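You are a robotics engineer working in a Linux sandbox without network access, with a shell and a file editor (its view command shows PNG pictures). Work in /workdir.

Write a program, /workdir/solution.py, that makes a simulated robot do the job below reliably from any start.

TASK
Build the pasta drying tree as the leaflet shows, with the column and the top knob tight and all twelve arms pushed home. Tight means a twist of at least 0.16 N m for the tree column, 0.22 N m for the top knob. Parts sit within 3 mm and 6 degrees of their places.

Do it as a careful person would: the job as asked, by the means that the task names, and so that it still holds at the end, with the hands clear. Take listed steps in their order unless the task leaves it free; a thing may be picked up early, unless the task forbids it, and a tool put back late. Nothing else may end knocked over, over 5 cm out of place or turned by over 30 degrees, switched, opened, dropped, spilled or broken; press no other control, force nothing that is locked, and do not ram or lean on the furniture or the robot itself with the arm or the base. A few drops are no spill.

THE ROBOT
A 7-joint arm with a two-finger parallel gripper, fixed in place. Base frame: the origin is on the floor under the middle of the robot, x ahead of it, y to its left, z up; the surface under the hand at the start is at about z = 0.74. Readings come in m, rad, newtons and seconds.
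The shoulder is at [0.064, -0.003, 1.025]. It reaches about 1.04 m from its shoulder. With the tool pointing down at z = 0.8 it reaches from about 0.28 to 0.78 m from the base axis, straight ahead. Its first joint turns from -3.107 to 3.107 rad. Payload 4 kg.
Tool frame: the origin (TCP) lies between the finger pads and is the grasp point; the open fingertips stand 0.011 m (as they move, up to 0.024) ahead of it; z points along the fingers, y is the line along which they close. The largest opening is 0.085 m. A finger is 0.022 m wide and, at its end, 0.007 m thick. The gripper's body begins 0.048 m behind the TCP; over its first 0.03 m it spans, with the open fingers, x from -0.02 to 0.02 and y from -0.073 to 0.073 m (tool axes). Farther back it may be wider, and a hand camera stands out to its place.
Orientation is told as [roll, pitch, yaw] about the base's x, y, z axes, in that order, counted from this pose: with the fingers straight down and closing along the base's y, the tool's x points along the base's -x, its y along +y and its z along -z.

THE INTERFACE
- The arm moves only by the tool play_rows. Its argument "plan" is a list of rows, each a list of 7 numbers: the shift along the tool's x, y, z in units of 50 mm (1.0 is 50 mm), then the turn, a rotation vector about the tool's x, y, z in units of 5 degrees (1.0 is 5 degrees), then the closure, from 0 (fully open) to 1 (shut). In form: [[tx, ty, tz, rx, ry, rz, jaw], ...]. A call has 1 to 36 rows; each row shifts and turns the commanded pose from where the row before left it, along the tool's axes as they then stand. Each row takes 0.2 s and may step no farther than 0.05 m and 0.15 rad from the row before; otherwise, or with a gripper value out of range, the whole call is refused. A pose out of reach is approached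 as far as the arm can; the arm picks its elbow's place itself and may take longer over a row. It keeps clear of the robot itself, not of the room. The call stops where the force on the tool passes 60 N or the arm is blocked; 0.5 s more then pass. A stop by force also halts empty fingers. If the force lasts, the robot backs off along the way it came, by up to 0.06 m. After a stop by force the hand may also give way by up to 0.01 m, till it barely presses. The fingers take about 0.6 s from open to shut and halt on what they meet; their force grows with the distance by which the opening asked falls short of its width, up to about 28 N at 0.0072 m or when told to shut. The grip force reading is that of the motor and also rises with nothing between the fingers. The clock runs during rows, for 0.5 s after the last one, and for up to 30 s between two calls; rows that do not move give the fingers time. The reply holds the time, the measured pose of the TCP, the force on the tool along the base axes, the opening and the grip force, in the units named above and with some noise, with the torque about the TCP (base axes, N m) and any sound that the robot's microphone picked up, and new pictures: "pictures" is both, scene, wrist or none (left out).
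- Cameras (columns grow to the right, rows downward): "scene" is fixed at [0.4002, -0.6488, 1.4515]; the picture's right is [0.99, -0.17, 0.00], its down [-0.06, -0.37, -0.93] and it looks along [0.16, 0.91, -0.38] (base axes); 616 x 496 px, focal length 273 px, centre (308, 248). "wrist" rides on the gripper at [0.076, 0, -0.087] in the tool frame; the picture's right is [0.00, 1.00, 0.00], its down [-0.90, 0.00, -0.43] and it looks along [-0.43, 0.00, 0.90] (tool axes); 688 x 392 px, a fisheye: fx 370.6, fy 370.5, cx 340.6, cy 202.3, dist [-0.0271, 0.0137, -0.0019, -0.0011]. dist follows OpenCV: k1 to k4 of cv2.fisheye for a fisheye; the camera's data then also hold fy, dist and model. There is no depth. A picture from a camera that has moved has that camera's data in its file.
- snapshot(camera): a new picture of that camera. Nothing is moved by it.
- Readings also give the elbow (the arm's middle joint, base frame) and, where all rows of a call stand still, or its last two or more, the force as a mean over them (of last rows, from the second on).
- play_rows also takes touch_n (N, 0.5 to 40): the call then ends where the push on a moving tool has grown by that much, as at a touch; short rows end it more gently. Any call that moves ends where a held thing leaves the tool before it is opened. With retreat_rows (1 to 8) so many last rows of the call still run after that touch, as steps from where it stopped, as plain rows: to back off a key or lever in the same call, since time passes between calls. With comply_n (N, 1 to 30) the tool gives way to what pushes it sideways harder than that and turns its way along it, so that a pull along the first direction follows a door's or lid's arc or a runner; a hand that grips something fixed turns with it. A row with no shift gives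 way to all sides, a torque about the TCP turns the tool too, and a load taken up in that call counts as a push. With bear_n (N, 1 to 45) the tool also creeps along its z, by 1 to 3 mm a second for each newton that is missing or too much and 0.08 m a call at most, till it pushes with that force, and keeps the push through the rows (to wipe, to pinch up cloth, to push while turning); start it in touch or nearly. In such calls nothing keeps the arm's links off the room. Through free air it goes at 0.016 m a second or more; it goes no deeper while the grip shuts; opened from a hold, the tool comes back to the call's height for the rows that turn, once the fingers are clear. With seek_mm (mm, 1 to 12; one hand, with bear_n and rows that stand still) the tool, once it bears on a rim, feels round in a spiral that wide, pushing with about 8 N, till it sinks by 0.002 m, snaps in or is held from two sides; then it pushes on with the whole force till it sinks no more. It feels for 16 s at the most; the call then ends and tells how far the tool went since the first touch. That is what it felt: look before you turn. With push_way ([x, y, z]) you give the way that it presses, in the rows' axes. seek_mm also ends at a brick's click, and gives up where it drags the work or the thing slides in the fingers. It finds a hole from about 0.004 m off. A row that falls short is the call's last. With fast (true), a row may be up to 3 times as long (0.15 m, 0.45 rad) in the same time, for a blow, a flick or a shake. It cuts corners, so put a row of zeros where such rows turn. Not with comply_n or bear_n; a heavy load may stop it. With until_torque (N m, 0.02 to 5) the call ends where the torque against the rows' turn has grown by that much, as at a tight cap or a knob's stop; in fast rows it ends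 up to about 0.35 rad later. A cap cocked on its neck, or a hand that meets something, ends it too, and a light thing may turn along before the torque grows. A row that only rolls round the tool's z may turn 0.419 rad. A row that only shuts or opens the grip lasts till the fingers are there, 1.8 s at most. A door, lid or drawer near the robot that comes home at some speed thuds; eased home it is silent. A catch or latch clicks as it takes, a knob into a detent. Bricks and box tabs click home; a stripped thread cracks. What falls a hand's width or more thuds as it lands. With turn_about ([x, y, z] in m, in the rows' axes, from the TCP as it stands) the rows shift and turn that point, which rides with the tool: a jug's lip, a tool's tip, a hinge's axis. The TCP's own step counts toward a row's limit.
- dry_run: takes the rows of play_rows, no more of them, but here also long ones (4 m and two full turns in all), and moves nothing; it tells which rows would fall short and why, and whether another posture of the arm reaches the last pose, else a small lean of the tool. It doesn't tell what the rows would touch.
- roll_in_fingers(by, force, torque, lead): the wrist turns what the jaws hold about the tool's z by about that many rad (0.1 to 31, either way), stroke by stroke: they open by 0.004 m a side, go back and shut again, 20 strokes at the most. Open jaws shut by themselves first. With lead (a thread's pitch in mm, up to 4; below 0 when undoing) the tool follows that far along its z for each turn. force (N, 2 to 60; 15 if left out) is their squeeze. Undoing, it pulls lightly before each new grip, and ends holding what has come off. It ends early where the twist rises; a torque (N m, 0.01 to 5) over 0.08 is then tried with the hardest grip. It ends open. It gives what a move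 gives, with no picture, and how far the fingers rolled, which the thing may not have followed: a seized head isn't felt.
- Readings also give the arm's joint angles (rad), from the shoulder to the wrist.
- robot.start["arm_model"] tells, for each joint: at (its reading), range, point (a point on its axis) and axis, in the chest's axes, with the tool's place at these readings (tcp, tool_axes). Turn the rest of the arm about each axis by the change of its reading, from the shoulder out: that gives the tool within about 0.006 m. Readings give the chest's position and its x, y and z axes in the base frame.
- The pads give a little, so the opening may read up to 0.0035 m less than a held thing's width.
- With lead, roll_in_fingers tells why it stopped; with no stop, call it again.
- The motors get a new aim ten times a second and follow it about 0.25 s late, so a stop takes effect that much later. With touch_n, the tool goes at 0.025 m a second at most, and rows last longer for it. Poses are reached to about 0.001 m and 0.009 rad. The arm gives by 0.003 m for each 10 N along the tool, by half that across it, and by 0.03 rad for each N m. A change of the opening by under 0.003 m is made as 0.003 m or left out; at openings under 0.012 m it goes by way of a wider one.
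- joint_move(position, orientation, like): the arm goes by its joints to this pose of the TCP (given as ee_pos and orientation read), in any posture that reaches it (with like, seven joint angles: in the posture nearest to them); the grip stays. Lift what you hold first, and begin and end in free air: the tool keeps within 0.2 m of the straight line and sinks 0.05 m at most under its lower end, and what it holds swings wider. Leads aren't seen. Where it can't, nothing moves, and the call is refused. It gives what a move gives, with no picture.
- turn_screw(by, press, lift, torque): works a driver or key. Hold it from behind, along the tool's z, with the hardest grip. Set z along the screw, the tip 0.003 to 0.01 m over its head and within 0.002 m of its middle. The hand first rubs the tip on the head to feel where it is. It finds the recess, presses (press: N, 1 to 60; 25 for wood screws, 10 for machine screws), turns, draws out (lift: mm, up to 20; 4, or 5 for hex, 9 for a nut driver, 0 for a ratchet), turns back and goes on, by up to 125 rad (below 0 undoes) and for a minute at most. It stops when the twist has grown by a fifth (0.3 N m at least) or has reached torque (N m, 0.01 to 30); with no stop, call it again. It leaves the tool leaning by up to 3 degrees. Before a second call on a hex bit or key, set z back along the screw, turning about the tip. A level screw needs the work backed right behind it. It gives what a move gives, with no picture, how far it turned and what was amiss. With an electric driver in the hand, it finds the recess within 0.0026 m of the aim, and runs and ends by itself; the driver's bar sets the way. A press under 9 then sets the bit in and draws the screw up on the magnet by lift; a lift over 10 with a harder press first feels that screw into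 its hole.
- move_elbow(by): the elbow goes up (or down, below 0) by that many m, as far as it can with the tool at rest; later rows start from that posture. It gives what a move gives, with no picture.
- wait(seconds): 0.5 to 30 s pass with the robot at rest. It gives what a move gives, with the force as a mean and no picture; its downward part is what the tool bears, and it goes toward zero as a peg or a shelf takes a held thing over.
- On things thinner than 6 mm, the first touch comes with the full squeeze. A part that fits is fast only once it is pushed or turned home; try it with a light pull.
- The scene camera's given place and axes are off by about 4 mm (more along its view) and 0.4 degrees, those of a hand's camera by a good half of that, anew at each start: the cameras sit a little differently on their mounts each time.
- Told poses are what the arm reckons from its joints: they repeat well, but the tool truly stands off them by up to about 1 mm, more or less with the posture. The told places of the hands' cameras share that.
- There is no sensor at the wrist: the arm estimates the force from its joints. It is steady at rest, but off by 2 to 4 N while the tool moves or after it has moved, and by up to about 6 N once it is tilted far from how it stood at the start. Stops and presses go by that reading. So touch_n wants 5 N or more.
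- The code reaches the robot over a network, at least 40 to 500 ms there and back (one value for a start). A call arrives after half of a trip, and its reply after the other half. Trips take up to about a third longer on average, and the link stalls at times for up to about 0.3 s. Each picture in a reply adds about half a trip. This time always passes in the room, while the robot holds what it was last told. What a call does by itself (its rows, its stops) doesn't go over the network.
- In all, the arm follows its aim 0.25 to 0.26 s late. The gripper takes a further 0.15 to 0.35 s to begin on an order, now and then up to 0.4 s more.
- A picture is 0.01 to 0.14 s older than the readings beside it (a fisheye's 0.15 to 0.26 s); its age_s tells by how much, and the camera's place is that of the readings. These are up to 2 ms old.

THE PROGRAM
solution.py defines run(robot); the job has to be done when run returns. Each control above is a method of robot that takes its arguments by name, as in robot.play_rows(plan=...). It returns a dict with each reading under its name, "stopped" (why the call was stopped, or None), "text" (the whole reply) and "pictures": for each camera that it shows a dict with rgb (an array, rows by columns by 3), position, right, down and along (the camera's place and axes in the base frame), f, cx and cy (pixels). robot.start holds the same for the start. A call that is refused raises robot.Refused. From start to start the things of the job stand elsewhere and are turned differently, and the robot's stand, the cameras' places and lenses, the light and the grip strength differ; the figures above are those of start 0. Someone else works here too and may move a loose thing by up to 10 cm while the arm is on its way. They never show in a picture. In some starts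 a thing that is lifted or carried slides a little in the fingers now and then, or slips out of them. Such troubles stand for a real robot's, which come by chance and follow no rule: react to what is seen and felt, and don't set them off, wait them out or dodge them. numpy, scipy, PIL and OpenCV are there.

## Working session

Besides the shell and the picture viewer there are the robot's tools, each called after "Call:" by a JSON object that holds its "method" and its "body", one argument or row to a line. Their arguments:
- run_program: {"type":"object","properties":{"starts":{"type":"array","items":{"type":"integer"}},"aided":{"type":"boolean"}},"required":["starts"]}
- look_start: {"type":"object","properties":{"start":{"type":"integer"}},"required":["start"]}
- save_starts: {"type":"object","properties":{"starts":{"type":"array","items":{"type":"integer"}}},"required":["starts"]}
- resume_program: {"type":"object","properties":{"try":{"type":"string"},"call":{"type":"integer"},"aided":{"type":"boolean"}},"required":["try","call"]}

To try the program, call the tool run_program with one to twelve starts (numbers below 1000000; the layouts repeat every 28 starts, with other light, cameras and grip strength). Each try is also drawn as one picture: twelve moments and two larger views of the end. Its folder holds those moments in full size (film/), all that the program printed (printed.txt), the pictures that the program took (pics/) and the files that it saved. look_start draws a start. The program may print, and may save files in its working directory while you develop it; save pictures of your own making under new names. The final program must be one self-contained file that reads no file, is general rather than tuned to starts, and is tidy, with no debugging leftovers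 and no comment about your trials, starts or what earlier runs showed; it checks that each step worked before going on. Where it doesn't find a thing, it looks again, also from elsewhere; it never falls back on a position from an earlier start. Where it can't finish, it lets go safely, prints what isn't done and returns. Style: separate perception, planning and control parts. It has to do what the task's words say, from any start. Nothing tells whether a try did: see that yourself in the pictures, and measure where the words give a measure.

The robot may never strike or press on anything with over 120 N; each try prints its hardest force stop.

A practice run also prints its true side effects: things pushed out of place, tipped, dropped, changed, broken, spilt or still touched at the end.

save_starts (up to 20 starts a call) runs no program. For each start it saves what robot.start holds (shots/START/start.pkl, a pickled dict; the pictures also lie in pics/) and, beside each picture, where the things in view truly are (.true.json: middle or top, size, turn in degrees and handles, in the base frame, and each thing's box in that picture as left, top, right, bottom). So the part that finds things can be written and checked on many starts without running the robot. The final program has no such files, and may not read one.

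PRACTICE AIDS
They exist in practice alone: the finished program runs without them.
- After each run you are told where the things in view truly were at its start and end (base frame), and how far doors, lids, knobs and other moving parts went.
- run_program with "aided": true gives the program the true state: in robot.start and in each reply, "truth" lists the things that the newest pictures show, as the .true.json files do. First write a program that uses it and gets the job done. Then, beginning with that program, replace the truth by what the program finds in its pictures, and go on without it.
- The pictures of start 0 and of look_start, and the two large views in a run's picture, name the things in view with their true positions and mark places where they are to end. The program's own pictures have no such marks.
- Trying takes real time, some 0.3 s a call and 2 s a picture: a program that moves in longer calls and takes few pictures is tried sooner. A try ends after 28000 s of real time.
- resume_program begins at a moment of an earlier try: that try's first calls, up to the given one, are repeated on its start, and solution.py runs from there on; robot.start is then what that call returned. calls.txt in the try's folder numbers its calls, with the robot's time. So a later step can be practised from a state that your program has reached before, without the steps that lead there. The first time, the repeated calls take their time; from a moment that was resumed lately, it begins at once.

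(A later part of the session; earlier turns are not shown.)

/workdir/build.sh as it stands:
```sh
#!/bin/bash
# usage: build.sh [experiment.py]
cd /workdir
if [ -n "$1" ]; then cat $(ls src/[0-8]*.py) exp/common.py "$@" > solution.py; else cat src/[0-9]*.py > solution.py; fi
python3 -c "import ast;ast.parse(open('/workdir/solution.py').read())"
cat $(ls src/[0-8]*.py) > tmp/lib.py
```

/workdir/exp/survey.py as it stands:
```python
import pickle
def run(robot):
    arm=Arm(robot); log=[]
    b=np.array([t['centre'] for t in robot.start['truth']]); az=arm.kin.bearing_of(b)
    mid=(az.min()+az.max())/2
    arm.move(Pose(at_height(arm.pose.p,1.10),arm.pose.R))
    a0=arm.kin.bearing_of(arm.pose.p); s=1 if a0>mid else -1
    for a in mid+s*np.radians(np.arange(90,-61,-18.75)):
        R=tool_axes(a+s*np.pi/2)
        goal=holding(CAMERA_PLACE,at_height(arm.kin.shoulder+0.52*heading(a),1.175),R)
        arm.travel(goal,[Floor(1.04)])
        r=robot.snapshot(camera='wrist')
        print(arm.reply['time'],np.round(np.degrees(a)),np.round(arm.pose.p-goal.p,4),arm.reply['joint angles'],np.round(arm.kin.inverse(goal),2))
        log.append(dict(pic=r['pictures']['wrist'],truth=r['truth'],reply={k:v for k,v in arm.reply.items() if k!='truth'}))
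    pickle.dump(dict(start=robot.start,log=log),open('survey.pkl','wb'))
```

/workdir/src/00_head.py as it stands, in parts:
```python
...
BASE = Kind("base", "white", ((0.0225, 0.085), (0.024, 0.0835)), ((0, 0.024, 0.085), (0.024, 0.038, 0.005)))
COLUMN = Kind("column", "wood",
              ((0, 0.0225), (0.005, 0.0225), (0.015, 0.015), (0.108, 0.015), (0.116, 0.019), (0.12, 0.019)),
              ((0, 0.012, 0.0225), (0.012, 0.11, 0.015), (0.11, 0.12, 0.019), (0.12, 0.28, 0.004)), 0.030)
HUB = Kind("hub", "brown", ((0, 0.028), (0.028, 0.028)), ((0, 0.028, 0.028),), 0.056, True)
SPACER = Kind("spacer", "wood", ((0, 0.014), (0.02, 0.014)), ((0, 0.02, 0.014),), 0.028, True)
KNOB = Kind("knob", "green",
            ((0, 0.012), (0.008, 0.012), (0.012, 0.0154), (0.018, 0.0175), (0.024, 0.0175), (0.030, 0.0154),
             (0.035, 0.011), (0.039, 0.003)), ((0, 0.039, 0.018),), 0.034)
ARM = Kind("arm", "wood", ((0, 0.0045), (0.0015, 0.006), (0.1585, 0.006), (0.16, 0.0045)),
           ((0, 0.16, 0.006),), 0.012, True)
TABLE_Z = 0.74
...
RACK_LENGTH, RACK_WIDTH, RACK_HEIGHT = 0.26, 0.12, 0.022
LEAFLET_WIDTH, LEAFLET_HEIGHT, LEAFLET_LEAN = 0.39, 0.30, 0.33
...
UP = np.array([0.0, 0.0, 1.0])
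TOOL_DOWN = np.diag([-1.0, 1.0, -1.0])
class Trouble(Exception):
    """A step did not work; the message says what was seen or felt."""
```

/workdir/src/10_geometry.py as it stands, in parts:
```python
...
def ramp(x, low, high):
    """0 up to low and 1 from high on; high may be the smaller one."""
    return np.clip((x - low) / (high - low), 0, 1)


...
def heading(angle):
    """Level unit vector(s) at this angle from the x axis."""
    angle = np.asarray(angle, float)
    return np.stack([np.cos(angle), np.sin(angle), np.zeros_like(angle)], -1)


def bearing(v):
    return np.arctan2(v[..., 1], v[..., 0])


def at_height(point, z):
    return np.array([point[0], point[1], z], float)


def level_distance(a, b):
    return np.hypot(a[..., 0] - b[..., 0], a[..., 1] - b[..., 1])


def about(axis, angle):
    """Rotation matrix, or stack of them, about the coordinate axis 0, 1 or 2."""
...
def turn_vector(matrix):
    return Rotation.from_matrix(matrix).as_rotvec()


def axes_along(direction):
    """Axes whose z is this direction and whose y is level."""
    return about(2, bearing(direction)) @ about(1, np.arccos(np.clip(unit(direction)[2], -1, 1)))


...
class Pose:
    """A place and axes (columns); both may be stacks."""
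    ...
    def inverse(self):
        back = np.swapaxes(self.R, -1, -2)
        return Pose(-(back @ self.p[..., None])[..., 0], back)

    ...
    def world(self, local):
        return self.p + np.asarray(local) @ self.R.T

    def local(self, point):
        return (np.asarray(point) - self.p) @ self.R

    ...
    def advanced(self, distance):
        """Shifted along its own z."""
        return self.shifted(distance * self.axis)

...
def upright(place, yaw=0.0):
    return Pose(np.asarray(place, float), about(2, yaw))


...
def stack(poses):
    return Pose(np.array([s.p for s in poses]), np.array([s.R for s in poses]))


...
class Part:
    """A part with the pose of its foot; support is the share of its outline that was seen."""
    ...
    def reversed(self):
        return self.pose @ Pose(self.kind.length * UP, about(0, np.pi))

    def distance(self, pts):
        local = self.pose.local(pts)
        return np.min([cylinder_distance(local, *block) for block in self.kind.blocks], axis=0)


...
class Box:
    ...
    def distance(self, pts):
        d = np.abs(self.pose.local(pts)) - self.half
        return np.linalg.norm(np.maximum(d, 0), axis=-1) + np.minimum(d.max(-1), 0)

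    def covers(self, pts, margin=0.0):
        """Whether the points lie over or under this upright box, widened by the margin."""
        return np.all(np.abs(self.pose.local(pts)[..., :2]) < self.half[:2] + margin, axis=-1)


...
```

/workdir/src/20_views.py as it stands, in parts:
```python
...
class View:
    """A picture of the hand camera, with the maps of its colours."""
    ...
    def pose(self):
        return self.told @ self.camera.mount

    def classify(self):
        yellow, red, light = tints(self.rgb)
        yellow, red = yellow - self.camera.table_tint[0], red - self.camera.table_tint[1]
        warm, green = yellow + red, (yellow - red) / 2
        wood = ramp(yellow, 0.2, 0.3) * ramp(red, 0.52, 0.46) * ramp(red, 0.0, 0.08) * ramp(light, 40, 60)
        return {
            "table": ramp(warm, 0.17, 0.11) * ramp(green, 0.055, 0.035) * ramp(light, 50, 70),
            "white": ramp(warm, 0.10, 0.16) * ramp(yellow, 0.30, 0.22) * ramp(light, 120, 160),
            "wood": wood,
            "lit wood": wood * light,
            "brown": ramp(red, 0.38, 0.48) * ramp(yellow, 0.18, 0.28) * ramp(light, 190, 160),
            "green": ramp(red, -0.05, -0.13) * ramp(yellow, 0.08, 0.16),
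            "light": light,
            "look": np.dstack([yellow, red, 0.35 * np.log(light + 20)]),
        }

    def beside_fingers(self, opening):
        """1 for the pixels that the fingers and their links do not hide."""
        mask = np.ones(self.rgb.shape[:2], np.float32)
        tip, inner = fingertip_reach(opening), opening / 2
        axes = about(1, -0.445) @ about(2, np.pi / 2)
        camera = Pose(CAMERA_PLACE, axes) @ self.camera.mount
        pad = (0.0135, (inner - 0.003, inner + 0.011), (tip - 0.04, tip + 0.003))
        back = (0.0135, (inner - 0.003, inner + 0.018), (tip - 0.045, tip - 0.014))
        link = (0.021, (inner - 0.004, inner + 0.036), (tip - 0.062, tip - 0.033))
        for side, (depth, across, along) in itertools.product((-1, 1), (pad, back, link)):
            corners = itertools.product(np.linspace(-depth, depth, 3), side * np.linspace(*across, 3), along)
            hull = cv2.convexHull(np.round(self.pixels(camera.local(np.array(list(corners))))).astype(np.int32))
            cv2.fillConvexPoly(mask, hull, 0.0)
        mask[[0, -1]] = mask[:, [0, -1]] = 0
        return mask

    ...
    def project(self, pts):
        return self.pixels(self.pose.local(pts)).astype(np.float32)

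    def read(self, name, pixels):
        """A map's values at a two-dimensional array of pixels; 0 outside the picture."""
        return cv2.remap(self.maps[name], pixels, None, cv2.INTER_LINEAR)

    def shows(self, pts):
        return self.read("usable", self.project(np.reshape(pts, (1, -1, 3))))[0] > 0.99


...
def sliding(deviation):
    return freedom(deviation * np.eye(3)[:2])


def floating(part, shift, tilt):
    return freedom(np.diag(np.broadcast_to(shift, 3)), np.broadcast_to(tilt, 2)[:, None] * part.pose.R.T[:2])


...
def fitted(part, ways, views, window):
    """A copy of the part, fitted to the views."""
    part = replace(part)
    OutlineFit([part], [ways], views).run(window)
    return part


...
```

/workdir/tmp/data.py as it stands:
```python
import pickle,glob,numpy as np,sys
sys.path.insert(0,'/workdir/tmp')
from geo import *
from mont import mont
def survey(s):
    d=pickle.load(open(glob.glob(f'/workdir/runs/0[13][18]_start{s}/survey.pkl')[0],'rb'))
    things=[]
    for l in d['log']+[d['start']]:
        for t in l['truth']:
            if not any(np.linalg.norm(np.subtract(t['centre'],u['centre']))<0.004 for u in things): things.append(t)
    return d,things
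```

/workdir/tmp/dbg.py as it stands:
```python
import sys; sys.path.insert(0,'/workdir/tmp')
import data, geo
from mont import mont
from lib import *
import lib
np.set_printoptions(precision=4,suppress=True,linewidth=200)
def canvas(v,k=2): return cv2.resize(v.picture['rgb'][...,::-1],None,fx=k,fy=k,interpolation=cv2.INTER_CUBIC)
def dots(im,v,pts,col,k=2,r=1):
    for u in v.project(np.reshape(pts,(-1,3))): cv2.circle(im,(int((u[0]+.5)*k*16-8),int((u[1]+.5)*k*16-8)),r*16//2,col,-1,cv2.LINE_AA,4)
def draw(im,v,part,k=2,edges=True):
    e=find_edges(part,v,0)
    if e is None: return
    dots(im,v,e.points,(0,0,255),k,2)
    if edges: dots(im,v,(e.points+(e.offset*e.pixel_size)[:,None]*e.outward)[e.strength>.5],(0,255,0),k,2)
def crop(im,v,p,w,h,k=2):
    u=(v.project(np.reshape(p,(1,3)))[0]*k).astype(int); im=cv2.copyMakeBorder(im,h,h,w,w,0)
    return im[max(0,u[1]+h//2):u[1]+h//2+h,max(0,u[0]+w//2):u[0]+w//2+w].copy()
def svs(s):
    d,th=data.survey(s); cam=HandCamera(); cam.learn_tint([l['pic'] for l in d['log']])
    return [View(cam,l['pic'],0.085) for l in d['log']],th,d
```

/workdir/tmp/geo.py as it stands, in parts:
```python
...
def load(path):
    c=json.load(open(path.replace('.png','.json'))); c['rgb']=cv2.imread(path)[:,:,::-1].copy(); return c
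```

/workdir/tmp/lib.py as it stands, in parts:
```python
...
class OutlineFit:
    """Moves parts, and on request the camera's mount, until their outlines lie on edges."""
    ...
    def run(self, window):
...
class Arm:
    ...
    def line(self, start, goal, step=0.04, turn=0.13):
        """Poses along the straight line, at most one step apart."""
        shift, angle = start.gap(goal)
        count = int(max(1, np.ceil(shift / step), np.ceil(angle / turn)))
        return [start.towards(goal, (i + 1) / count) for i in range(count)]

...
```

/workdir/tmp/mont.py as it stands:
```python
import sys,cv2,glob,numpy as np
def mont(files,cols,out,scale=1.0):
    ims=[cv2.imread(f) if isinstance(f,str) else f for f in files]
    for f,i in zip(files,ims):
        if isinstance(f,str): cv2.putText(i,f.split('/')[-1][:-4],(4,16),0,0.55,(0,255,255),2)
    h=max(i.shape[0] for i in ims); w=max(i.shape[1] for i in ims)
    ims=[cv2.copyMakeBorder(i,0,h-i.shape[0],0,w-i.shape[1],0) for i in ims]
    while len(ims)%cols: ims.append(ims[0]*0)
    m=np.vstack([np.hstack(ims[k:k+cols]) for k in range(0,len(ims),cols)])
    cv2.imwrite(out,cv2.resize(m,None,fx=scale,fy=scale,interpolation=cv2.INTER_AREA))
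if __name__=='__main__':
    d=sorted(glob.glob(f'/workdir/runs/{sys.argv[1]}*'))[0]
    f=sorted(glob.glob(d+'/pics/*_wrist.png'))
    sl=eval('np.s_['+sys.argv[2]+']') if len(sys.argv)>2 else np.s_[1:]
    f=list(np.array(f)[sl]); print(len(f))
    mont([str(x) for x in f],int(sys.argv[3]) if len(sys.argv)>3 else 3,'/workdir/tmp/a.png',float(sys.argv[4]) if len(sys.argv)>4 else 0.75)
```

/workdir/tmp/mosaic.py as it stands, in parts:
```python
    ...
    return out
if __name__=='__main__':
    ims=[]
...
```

View /workdir/tmp/a.png

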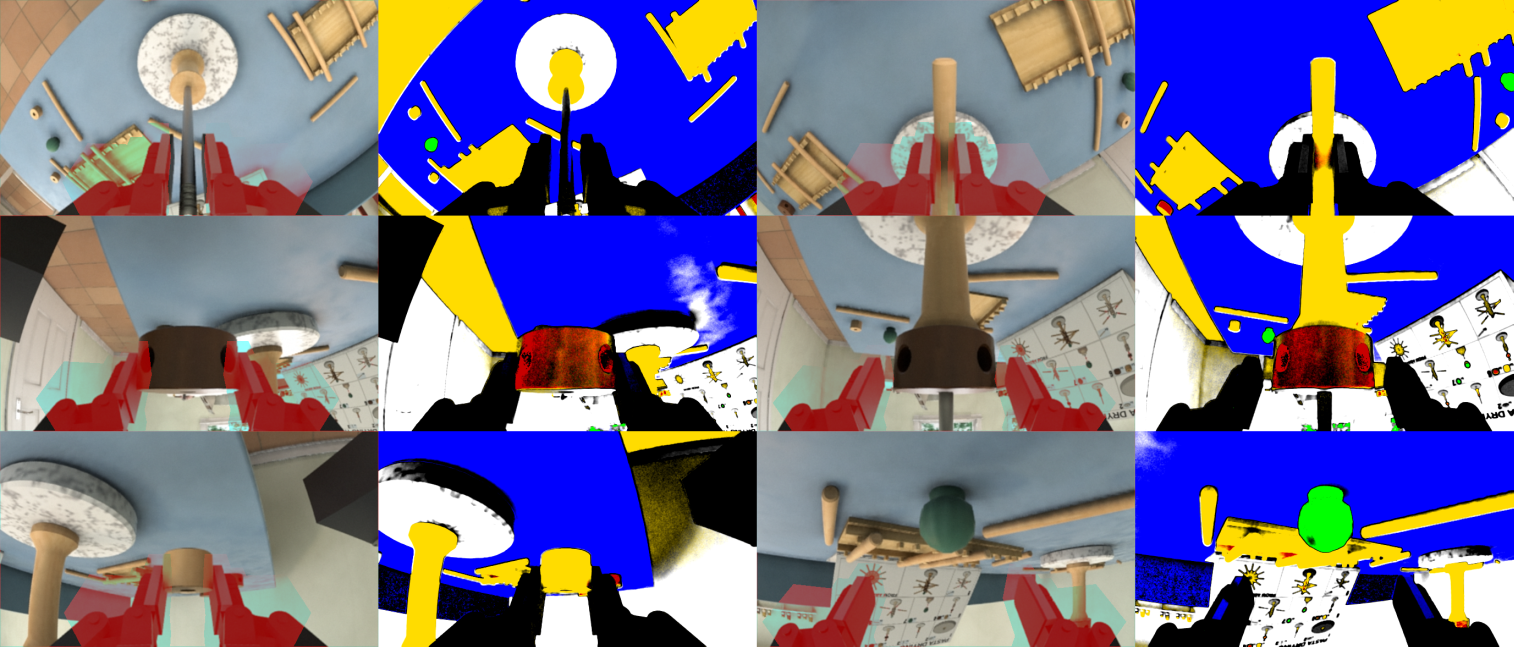

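```bash
cd /workdir && python3 - <<'EOF'
s=open('/workdir/src/20_views.py').read()
a=s.index("        pad = (0.0135"); b=s.index("        mask[[0, -1]]")
s=s[:a]+'''        pad = (0.012, (-0.0015, 0.009), (0.002, -0.04))
        back = (0.012, (0.0, 0.015), (-0.017, -0.04))
        joint = (0.02, (0.001, 0.017), (-0.037, -0.06))
        link = (0.02, (0.001, 0.033), (-0.047, -0.06))
        for side, (depth, across, along) in itertools.product((-1, 1), (pad, back, joint, link)):
            corners = np.array(list(itertools.product((-depth, 0, depth), across, along))) + (0, inner, tip)
            pixels = self.pixels(camera.local(corners * (1, side, 1)))
            cv2.fillConvexPoly(mask, cv2.convexHull(np.round(pixels).astype(np.int32)), 0.0)
'''+s[b:]
s=s.replace('''            "brown": ramp(red, 0.38, 0.48) * ramp(yellow, 0.18, 0.28) * ramp(light, 190, 160),
''','''            "brown": ramp(red + 0.2 * shade, 0.38, 0.48) * ramp(yellow + 0.1 * shade, 0.18, 0.28)
            * ramp(light, 190, 160),
''').replace('''        warm, green = yellow + red, (yellow - red) / 2
''','''        warm, green, shade = yellow + red, (yellow - red) / 2, ramp(light, 75, 45)
''')
open('/workdir/src/20_views.py','w').write(s)
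EOF
./build.sh exp/survey.py; python3 - <<'EOF'
import sys; sys.path.insert(0,'/workdir/tmp')
from dbg import *
vs,th,d=svs(0); cam=vs[0].camera
print(Rotation.from_matrix((Pose(np.array(d['log'][0]['reply']['ee_pos']),Rotation.from_euler('xyz',d['log'][0]['reply']['orientation']).as_matrix()@TOOL_DOWN).inverse()@vs[0].told).R@about(2,-np.pi/2)).as_rotvec())
ims=[]
for (r,k),w in zip((('015','075'),('020','106'),('020','133'),('024','226')),(0.0115,0.056,0.0275,0.085)):
    v=View(cam,geo.load(f'/workdir/runs/{r}_start0/pics/{k}_wrist.png'),w)
    im=v.picture['rgb'][...,::-1].copy(); u=v.maps['usable']; im[cv2.dilate(u,None)!=u]=(0,0,255)
    ims+=[im[150:]]
mont(ims,2,'/workdir/tmp/a.png',1)
EOF
```

```text
[ 0.0001 -0.4453  0.0006]
```

View /workdir/tmp/a.png

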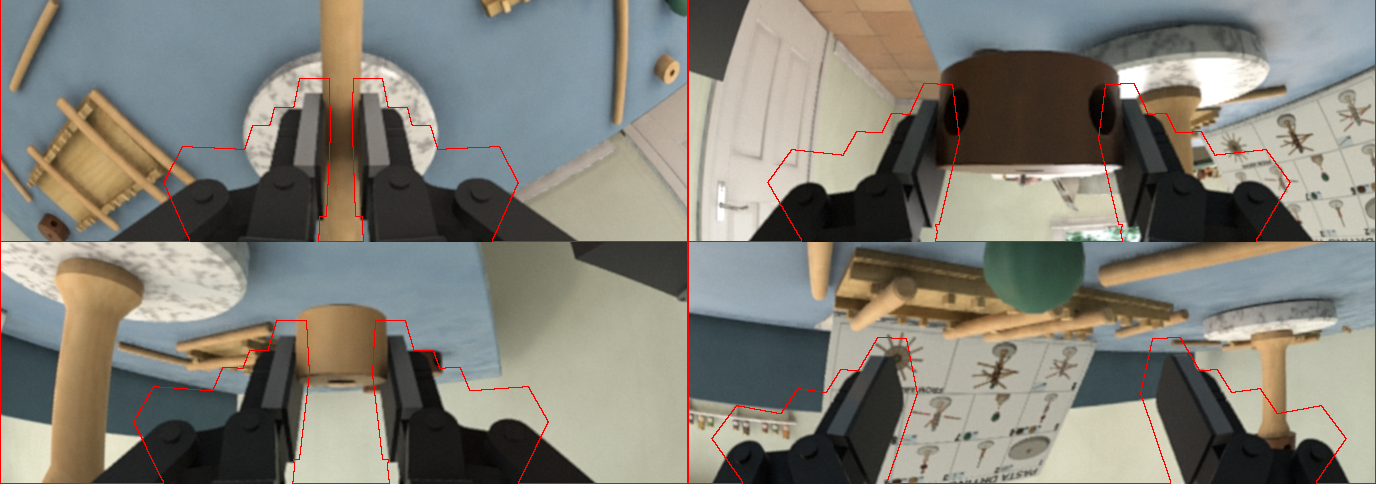

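```bash
cd /workdir && python3 - <<'EOF'
s=open('/workdir/src/20_views.py').read()
s=s.replace('''        for side, (depth, across, along) in itertools.product((-1, 1), (pad, back, joint, link)):''','''        knuckle = (0.02, (0.001, 0.05), (-0.057, -0.066))
        for side, (depth, across, along) in itertools.product((-1, 1), (pad, back, joint, link, knuckle)):''').replace("(0.002, -0.04))","(0.001, -0.04))")
open('/workdir/src/20_views.py','w').write(s)
EOF
cat > src/30_finding.py <<'EOF'
# ======================================================================================
# Perception: finding things on the table
# ======================================================================================

class TopView:
    """The colour maps of several views, laid on level grids over an upright box."""

    def __init__(self, views, area, cell, hidden_by=None):
        self.views, self.area, self.cell, self.hidden_by = views, area, cell, hidden_by
        xs, ys = (np.arange(-half, half, cell) for half in area.half[:2])
        self.places = area.pose.world(np.stack([*np.meshgrid(xs, ys), np.zeros((len(ys), len(xs)))], -1))
        self.lookups = {}

    def lookup(self, z):
        """For each view: its pixel for each cell, whether it shows it, and from how far aside."""
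        if z not in self.lookups:
            pts = np.dstack([self.places[..., :2], np.full(self.places.shape[:2], z)])
            self.lookups[z] = []
            for view in self.views:
                pixels, eye = view.project(pts), view.pose.p
                shown = view.read("usable", pixels) > 0.99
                if self.hidden_by is not None:
                    shown &= ~crosses_board(self.hidden_by, eye, pts)
                self.lookups[z].append((pixels, shown, (level_distance(pts, eye) / (eye[2] - z)).astype(np.float32)))
        return self.lookups[z]

    def layer(self, name, z, spread=0.3):
        """A map at height z; a small spread prefers the views that look straight down."""
        total, weight = 0.0, 1e-9
        for view, (pixels, shown, aside) in zip(self.views, self.lookup(z)):
            share = shown * (aside < 1.8) / (1 + (aside / spread) ** 4)
            total, weight = total + share * view.read(name, pixels), weight + share
        return (total / weight).astype(np.float32)

    def cells(self, length):
        return max(1, int(round(length / self.cell)))

    def ring_mean(self, layer, inner, outer):
        steps = np.arange(-self.cells(outer), self.cells(outer) + 1) * self.cell
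        radius = np.hypot(*np.meshgrid(steps, steps))
        kernel = ((radius >= inner) & (radius <= outer)).astype(np.float32)
        return cv2.filter2D(layer, -1, kernel / kernel.sum())

    def box_mean(self, layer, length, width, along=0.0, across=0.0):
        """Means over boxes whose length runs along the rows, so far off each cell."""
        mean = cv2.blur(layer, (self.cells(length) | 1, self.cells(width) | 1))
        return np.roll(mean, (-round(across / self.cell), -round(along / self.cell)), (0, 1))

    def best_turn(self, layer, measure, turns):
        """For each cell the best score of measure over the turns, and the bearing of that turn."""
        size = layer.shape[::-1]
        best, best_turn = np.full(layer.shape, -9, np.float32), np.zeros(layer.shape)
        for turn in turns:
            canvas = np.abs(about(2, turn)[:2, :2]) @ size + self.cells(0.06)
            warp = cv2.getRotationMatrix2D((size[0] / 2, size[1] / 2), np.degrees(turn), 1)
            warp[:, 2] += (canvas - size) / 2
            score = measure(cv2.warpAffine(layer, warp, tuple(canvas.astype(int))))
            score = cv2.warpAffine(score, warp, size, flags=cv2.INTER_LINEAR | cv2.WARP_INVERSE_MAP)
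            best_turn[score > best] = turn
            best = np.maximum(best, score)
        return best, best_turn + bearing(self.area.pose.R[:, 0])

    def peaks(self, score, least, apart):
        """Cells of the local maxima, best first."""
        top = (score >= least) & (score == ndimage.maximum_filter(score, self.cells(2 * apart) | 1))
        chosen = []
        for cell in sorted(zip(*np.nonzero(top)), key=lambda c: -score[c]):
            if all(level_distance(self.places[cell], self.places[other]) > apart for other in chosen):
                chosen.append(cell)
        return chosen


def crosses_board(board, eye, pts):
    """Whether the sight lines from eye to the points pass through a thin box."""
    start, end = board.pose.local(eye), board.pose.local(pts)
    fraction = start[0] / np.where(np.abs(start[0] - end[..., 0]) < 1e-9, 1e-9, start[0] - end[..., 0])
    through = start[1:] + fraction[..., None] * (end[..., 1:] - start[1:])
    return (fraction > 0) & (fraction < 1) & np.all(np.abs(through) < board.half[1:], axis=-1)


def table_points(views, shoulder):
    """The places round the robot at which the views show bare table."""
    top = TopView(views, Box(upright(at_height(shoulder, TABLE_Z)), np.array([1.2, 1.2, 0])), 0.006)
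    bare = ndimage.binary_opening(top.layer("table", TABLE_Z) > 0.5, iterations=2)
    return top.places[bare]


def find_table(views, shoulder):
    """The table top as a flat box whose x points away from the robot."""
    pts = table_points(views, shoulder) - at_height(shoulder, TABLE_Z)
    if len(pts) < 3000:
        raise Trouble("the table was not found")
    bins = np.arange(-1.5, 1.5, 0.006)

    def counts(angle):
        return ndimage.gaussian_filter1d(np.histogram(pts @ heading(angle), bins)[0].astype(float), 1)

    angles = bearing(pts.mean(0)) + np.radians(np.arange(-45, 45, 0.5))
    yaw = max(angles, key=lambda angle: np.diff(counts(angle)).max())
    spans = [bins[:-1][c > 0.25 * c.max()][[0, -1]] + (0, 0.006) for c in (counts(yaw), counts(yaw + np.pi / 2))]
    frame = upright(at_height(shoulder, TABLE_Z), yaw)
    return Box(upright(frame.world([*np.mean(spans, 1), 0]), yaw), np.array([*np.ptp(spans, axis=1) / 2, 0]))


def find_leaflet(views, table):
    """The leaning board as a thin box whose x points away from its printed face, or None."""
    top = TopView(views, table, 0.004)

    def bottom_edge(white):
        behind = top.box_mean(white, 0.02, LEAFLET_WIDTH - 0.02, along=0.012)
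        before = top.box_mean(white, 0.012, LEAFLET_WIDTH - 0.02, along=-0.008)
        beside = sum(top.box_mean(white, 0.012, 0.03, 0.008, side * (LEAFLET_WIDTH / 2 + 0.02)) for side in (-1, 1))
        return behind - before - 0.1 * beside

    score, yaw = top.best_turn(top.layer("white", TABLE_Z + 0.003), bottom_edge, np.radians(np.arange(-60, 61, 1.5)))
    for cell in top.peaks(score, 0.4, 0.2):
        foot = Pose(top.places[cell], about(2, yaw[cell]) @ about(1, LEAFLET_LEAN))
        return Box(foot.advanced(LEAFLET_HEIGHT / 2), np.array([0.004, LEAFLET_WIDTH / 2 + 0.01, LEAFLET_HEIGHT / 2 + 0.005]))
    return None


def find_racks(views, table, leaflet):
    """The footprints of the racks as flat boxes whose x runs along the rails."""
    top = TopView(views, table, 0.003, leaflet)

    def filled(wood):
        sides = sum(top.box_mean(wood, RACK_LENGTH, 0.015, across=s * (RACK_WIDTH / 2 + 0.008)) for s in (-1, 1))
        ends = sum(top.box_mean(wood, 0.015, RACK_WIDTH, along=s * (RACK_LENGTH / 2 + 0.008)) for s in (-1, 1))
        return top.box_mean(wood, RACK_LENGTH, RACK_WIDTH) - 0.08 * (sides + ends)

    score, yaw = top.best_turn(top.layer("wood", TABLE_Z + 0.012), filled, np.radians(np.arange(0, 180, 1.5)))
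    return [Box(upright(top.places[cell], yaw[cell]), np.array([RACK_LENGTH / 2, RACK_WIDTH / 2, 0]))
            for cell in top.peaks(score, 0.65, 0.14)]


class Finder:
    """Finds the parts that stand or lie on the table in some views."""

    LEAST_SUPPORT = 0.45

    def __init__(self, views, scene, area=None):
        self.views, self.scene = views, scene
        area = area or Box(scene.table.pose, scene.table.half + 0.04)
        self.top = TopView(views, area, 0.002, scene.leaflet)
        self.on_table = scene.table.covers(self.top.places)
        self.off_racks = np.ones_like(self.on_table)
        for rack in scene.racks:
            self.off_racks &= ~rack.covers(self.top.places, 0.005)

    def near_views(self, point):
        """The few views that show the point from nearest by."""
        showing = [view for view in self.views if view.shows(point)[0]]
        return sorted(showing, key=lambda view: np.linalg.norm(view.pose.p - point))[:3]

    def confirmed(self, guesses, ways, window):
        """The guesses that fit edges, best first, without those that overlap a better one."""
        parts = [fitted(guess, ways(guess), views, window) for guess in guesses
                 if (views := self.near_views(guess.middle))]
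        kept = []
        for part in sorted(parts, key=lambda p: -p.support):
            core = part.pose.world(np.outer(np.linspace(0.2, 0.8, 5) * part.kind.length, UP))
            if part.support >= self.LEAST_SUPPORT and all(np.median(k.distance(core)) > 0 for k in kept):
                kept.append(part)
        return kept

    def standing(self, kind):
        top = self.top
        if kind is COLUMN:
            wood = np.mean([top.layer("wood", TABLE_Z + z, 1.5) for z in (0.01, 0.06, 0.11)], 0)
            score = top.ring_mean(wood, 0, 0.012) * self.off_racks - 0.3 * top.ring_mean(wood, 0.035, 0.05)
        else:
            layer = top.layer(kind.colour, TABLE_Z + 0.7 * kind.profile[-1][0])
            score = top.ring_mean(layer, 0.006, 0.9 * kind.radius) - top.ring_mean(layer, kind.radius + 0.005, kind.radius + 0.011)
        cells = top.peaks(score * self.on_table, 0.45, kind.radius)[:8]
        guesses = [Part(kind, upright(at_height(top.places[cell], TABLE_Z))) for cell in cells]
        return self.confirmed(guesses, lambda _: sliding(0.006), 0.006)

    def arms(self):
        top, guesses = self.top, []

        def bar(lit):
            centre = top.box_mean(lit, 0.006, 0.006)
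            flanks = np.maximum(np.roll(lit, top.cells(0.008), 0), np.roll(lit, -top.cells(0.008), 0))
            ridge = ramp((centre - top.box_mean(flanks, 0.006, 0.002)) / (centre + 30), 0.0, 0.14).astype(np.float32)
            beyond = sum(top.box_mean(ridge, 0.01, 0.002, along=s * (ARM.length / 2 + 0.008)) for s in (-1, 1))
            return top.box_mean(ridge, ARM.length - 0.004, 0.002) - 0.08 * beyond

        for height, where in ((ARM.radius, self.on_table), (RACK_HEIGHT, ~self.off_racks)):
            score, yaw = top.best_turn(top.layer("lit wood", TABLE_Z + height), bar, np.radians(np.arange(0, 180, 3)))
            for cell in top.peaks(score * where, 0.55, 0.009)[:40]:
                middle, along = at_height(top.places[cell], TABLE_Z + height), heading(yaw[cell])
                guess = Part(ARM, Pose(middle - ARM.length / 2 * along, axes_along(along)))
                if not self.is_rail(guess):
                    guesses.append(guess)
        arms = self.confirmed(guesses, lambda arm: floating(arm, 0.006, 0.05), 0.006)
        return [arm for arm in arms if not self.is_rail(arm) and arm.middle[2] > TABLE_Z]

    def is_rail(self, arm):
        for rack in self.scene.racks:
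            ends = rack.pose.local([arm.pose.p, arm.reversed().p])
            if np.all(np.abs(np.abs(ends[:, 1]) - RAIL_OFFSET) < 0.01) and ends[0, 1] * ends[1, 1] > 0 \
                    and abs(ends[:, 0].mean()) < RACK_LENGTH / 2 - 0.03:
                return True
        return False


EOF
sed -i 's/^RACK_LENGTH, RACK_WIDTH, RACK_HEIGHT = .*/RACK_LENGTH, RACK_WIDTH, RACK_HEIGHT, RAIL_OFFSET = 0.26, 0.12, 0.022, 0.052/' src/00_head.py
cat > tmp/t_scene.py <<'EOF'
import sys,time,types; sys.path.insert(0,'/workdir/tmp')
from dbg import *
import pickle
SH=np.array([0.06,0,1.025])
def pic(views,sc,parts,th=()):
    area=Box(sc.table.pose,sc.table.half+0.06); top=TopView(views,area,0.002)
    for v in views:
        for i,n in enumerate('rgb'): v.maps[n]=v.rgb[...,i].copy()
    im=np.dstack([top.layer(n,0.75,0.15) for n in 'bgr']).astype(np.uint8).copy()
    def px(p): return tuple(np.round((area.pose.local(p)[:2]+area.half[:2])/0.002).astype(int))
    def box(b,col,c):
        q=[px(b.pose.world(np.array(k)*b.half)) for k in c]; cv2.polylines(im,[np.array(q)],True,col,1)
    flat=[(1,1,0),(1,-1,0),(-1,-1,0),(-1,1,0)]
    box(sc.table,(0,0,255),flat)
    for r in sc.racks: box(r,(0,0,255),flat)
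    if sc.leaflet: box(sc.leaflet,(0,0,255),[(0,1,1),(0,1,-1),(0,-1,-1),(0,-1,1)])
    for p in parts:
        if p.kind is ARM: cv2.line(im,px(p.pose.p),px(p.reversed().p),(200,0,200),1)
        else: cv2.circle(im,px(p.pose.p),int(p.kind.radius/0.002)+3,dict(base=(0,0,0),hub=(0,255,255),spacer=(255,0,0),knob=(0,255,0),column=(0,0,255))[p.kind.name],2)
    return np.ascontiguousarray(np.swapaxes(im,0,1)[::-1,::-1])
if __name__=='__main__':
  ims=[]
  for s in eval(sys.argv[1]):
    t0=time.time(); vs,th,d=svs(s)
    sc=types.SimpleNamespace(); sc.table=find_table(vs,SH); sc.leaflet=find_leaflet(vs,sc.table); sc.racks=find_racks(vs,sc.table,sc.leaflet)
    t1=time.time(); f=Finder(vs,sc); parts=[]; txt=''
    for k in (BASE,COLUMN,HUB,SPACER,KNOB,ARM):
        ps=f.arms() if k is ARM else f.standing(k); parts+=ps
        txt+=f" {k.name}{len(ps)}:"+','.join(f'{p.support*100:.0f}' for p in (ps if k is not ARM else ps[-3:]))
    err=[]
    for t in th:
        c=[p for p in parts if p.kind.name==t['name'].split()[-1]]
        e=min([p.middle-t['centre'] for p in c],key=np.linalg.norm,default=np.ones(3)); err.append(e)
        if np.linalg.norm(e)>0.008: txt+=f" MISS {t['name']} {t['centre']}"
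    tl=sc.table.pose.local(SH)
    print(s,f"{t1-t0:.1f}s {time.time()-t1:.1f}s table",np.round(2*sc.table.half[:2],2),'edge',round(-tl[0]-sc.table.half[0],2),'left',round(sc.table.half[1]-tl[1],2),'racks',len(sc.racks),txt,np.round(np.std(err,0)*1e3,1))
    ims.append(pic(vs,sc,parts))
    pickle.dump((sc,parts),open(f'/workdir/tmp/scene{s}.pkl','wb'))
  mont([np.ascontiguousarray(np.rot90(i,-1)) for i in ims],2,'/workdir/tmp/a.png',1)
EOF
./build.sh exp/survey.py; python3 tmp/t_scene.py "range(6)"
```

```text
0 1.8s 13.0s table [0.72 1.42] edge 0.28 left 0.67 racks 2  base1:75 column1:56 hub3:83,76,70 spacer3:87,82,76 knob1:68 arm19:52,47,47 MISS drying arm [0.196, 0.773, 0.746] MISS drying arm [0.435, 0.631, 0.746] [2.1 1.7 3.6]
1 1.4s 8.5s table [0.71 1.4 ] edge 0.17 left 0.67 racks 2  base1:79 column1:53 hub3:88,81,75 spacer3:100,100,98 knob1:90 arm15:54,53,47 MISS drying arm [0.552, 0.53, 0.749] MISS drying arm [0.306, 0.411, 0.746] [61.8  4.7  4.4]
2 1.6s 8.1s table [0.71 1.41] edge 0.17 left 0.63 racks 2  base1:86 column1:50 hub3:87,80,80 spacer5:99,96,93,50,45 knob1:99 arm16:52,48,45 [0.6 0.4 1.4]
3 1.5s 7.9s table [0.7 1.4] edge 0.28 left 0.61 racks 2  base1:97 column1:60 hub3:79,74,73 spacer5:91,89,88,46,45 knob1:79 arm14:62,51,46 MISS drying arm [0.521, 0.009, 0.746] [1.5 1.7 3.7]
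4 1.1s 6.5s table [0.7 1.4] edge 0.26 left 0.73 racks 2  base1:93 column1:61 hub3:87,80,76 spacer5:100,100,94,48,47 knob1:92 arm21:55,54,48 [0.6 0.9 1. ]
5 1.6s 8.1s table [0.7  1.41] edge 0.22 left 0.78 racks 2  base1:74 column0: hub3:85,85,83 spacer4:97,94,93,48 knob1:93 arm16:56,56,55 [1.2 1.4 2.1]
```

View /workdir/tmp/a.png

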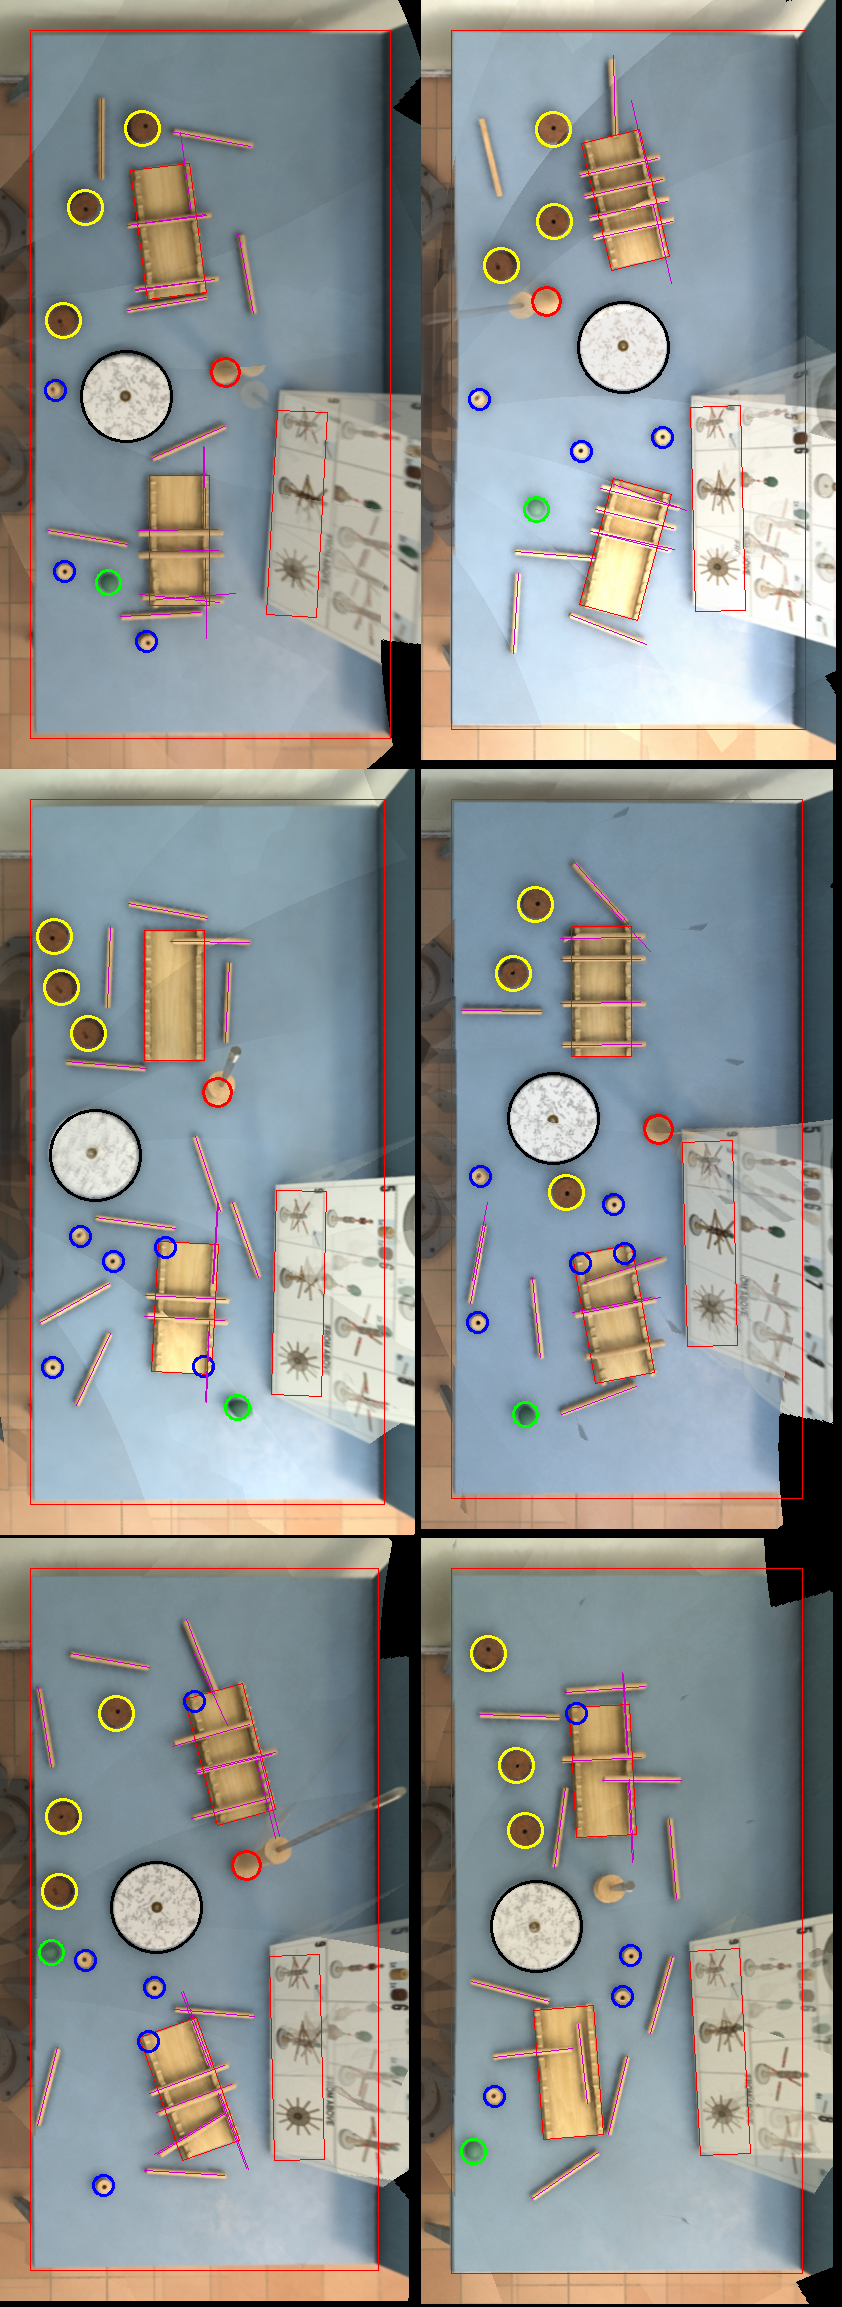

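```bash
cd /workdir && cat > tmp/t_prof.py <<'EOF'
import sys,pickle; sys.path.insert(0,'/workdir/tmp')
from dbg import *
vs,th,d=svs(0); cam=vs[0].camera
sc,parts=pickle.load(open('/workdir/tmp/scene0.pkl','rb'))
K={k.name:k for k in (BASE,COLUMN,HUB,SPACER,KNOB,ARM)}
for p in parts: p.kind=K[p.kind.name]
L=lambda r,k,w: View(cam,geo.load(f'/workdir/runs/{r}_start0/pics/{k}_wrist.png'),w)
ps=[p for p in parts if p.kind in (BASE,HUB,SPACER,KNOB)]
OutlineFit(ps,[sliding(0.005)]*len(ps),vs,True).run(0.004); print(cam.mount.p*1e3,turn_vector(cam.mount.R)*1e3)
for p in ps: print(p.kind.name,p.pose.p,round(p.support,2))
cl=[L('012','036',0.03),L('020','106',.056),L('020','124',.075),L('020','133',.028),L('020','187',.045),L('020','108',.056),L('020','135',.028),L('024','226',.085),L('025','231',.06)]
OutlineFit(ps[:1],[sliding(0.005)],vs+cl,True).run(0.004); print(cam.mount.p*1e3,turn_vector(cam.mount.R)*1e3,ps[0].pose.p,ps[0].support)
col=fitted(Part(COLUMN,upright(ps[0].pose.p+0.024*UP)),sliding(0.003),cl,0.003); print(col.pose.p,col.support)
knob=fitted([p for p in ps if p.kind is KNOB][0],sliding(0.003),cl[-2:],0.003); print(knob.pose.p,knob.support)
ims=[]
for v,pp,c in ((cl[3],[ps[0],col],col.pose.p+0.02*UP),(cl[2],[ps[0],col],col.pose.p+0.09*UP),(cl[0],[ps[0],col],col.pose.p),(cl[7],[knob],knob.middle)):
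    im=canvas(v,3)
    for p in pp: draw(im,v,p,3)
    ims.append(crop(im,v,c,700,640,3))
mont(ims,2,'/workdir/tmp/a.png',1)
EOF
python3 tmp/t_prof.py
```

```text
[ 4.0297 -1.297   5.369 ] [ 0.5368 -5.3808 -0.7462]
base [0.4381 0.2948 0.74  ] 0.98
hub [0.1107 0.502  0.74  ] 0.79
hub [0.2432 0.3137 0.74  ] 0.79
hub [0.0794 0.6939 0.74  ] 0.82
spacer [ 0.5994 -0.0417  0.74  ] 0.95
spacer [0.3295 0.2035 0.74  ] 0.99
spacer [ 0.8104 -0.026   0.74  ] 1.0
knob [0.6751 0.0039 0.74  ] 0.87
[0.3596 1.3903 7.2261] [ 0.6421 -6.2444  5.0904] [0.4385 0.2905 0.74  ] 0.8079076078844803
[0.4387 0.2905 0.764 ] 0.5232871120365952
[0.67   0.0053 0.74  ] 0.5228716199081943
```

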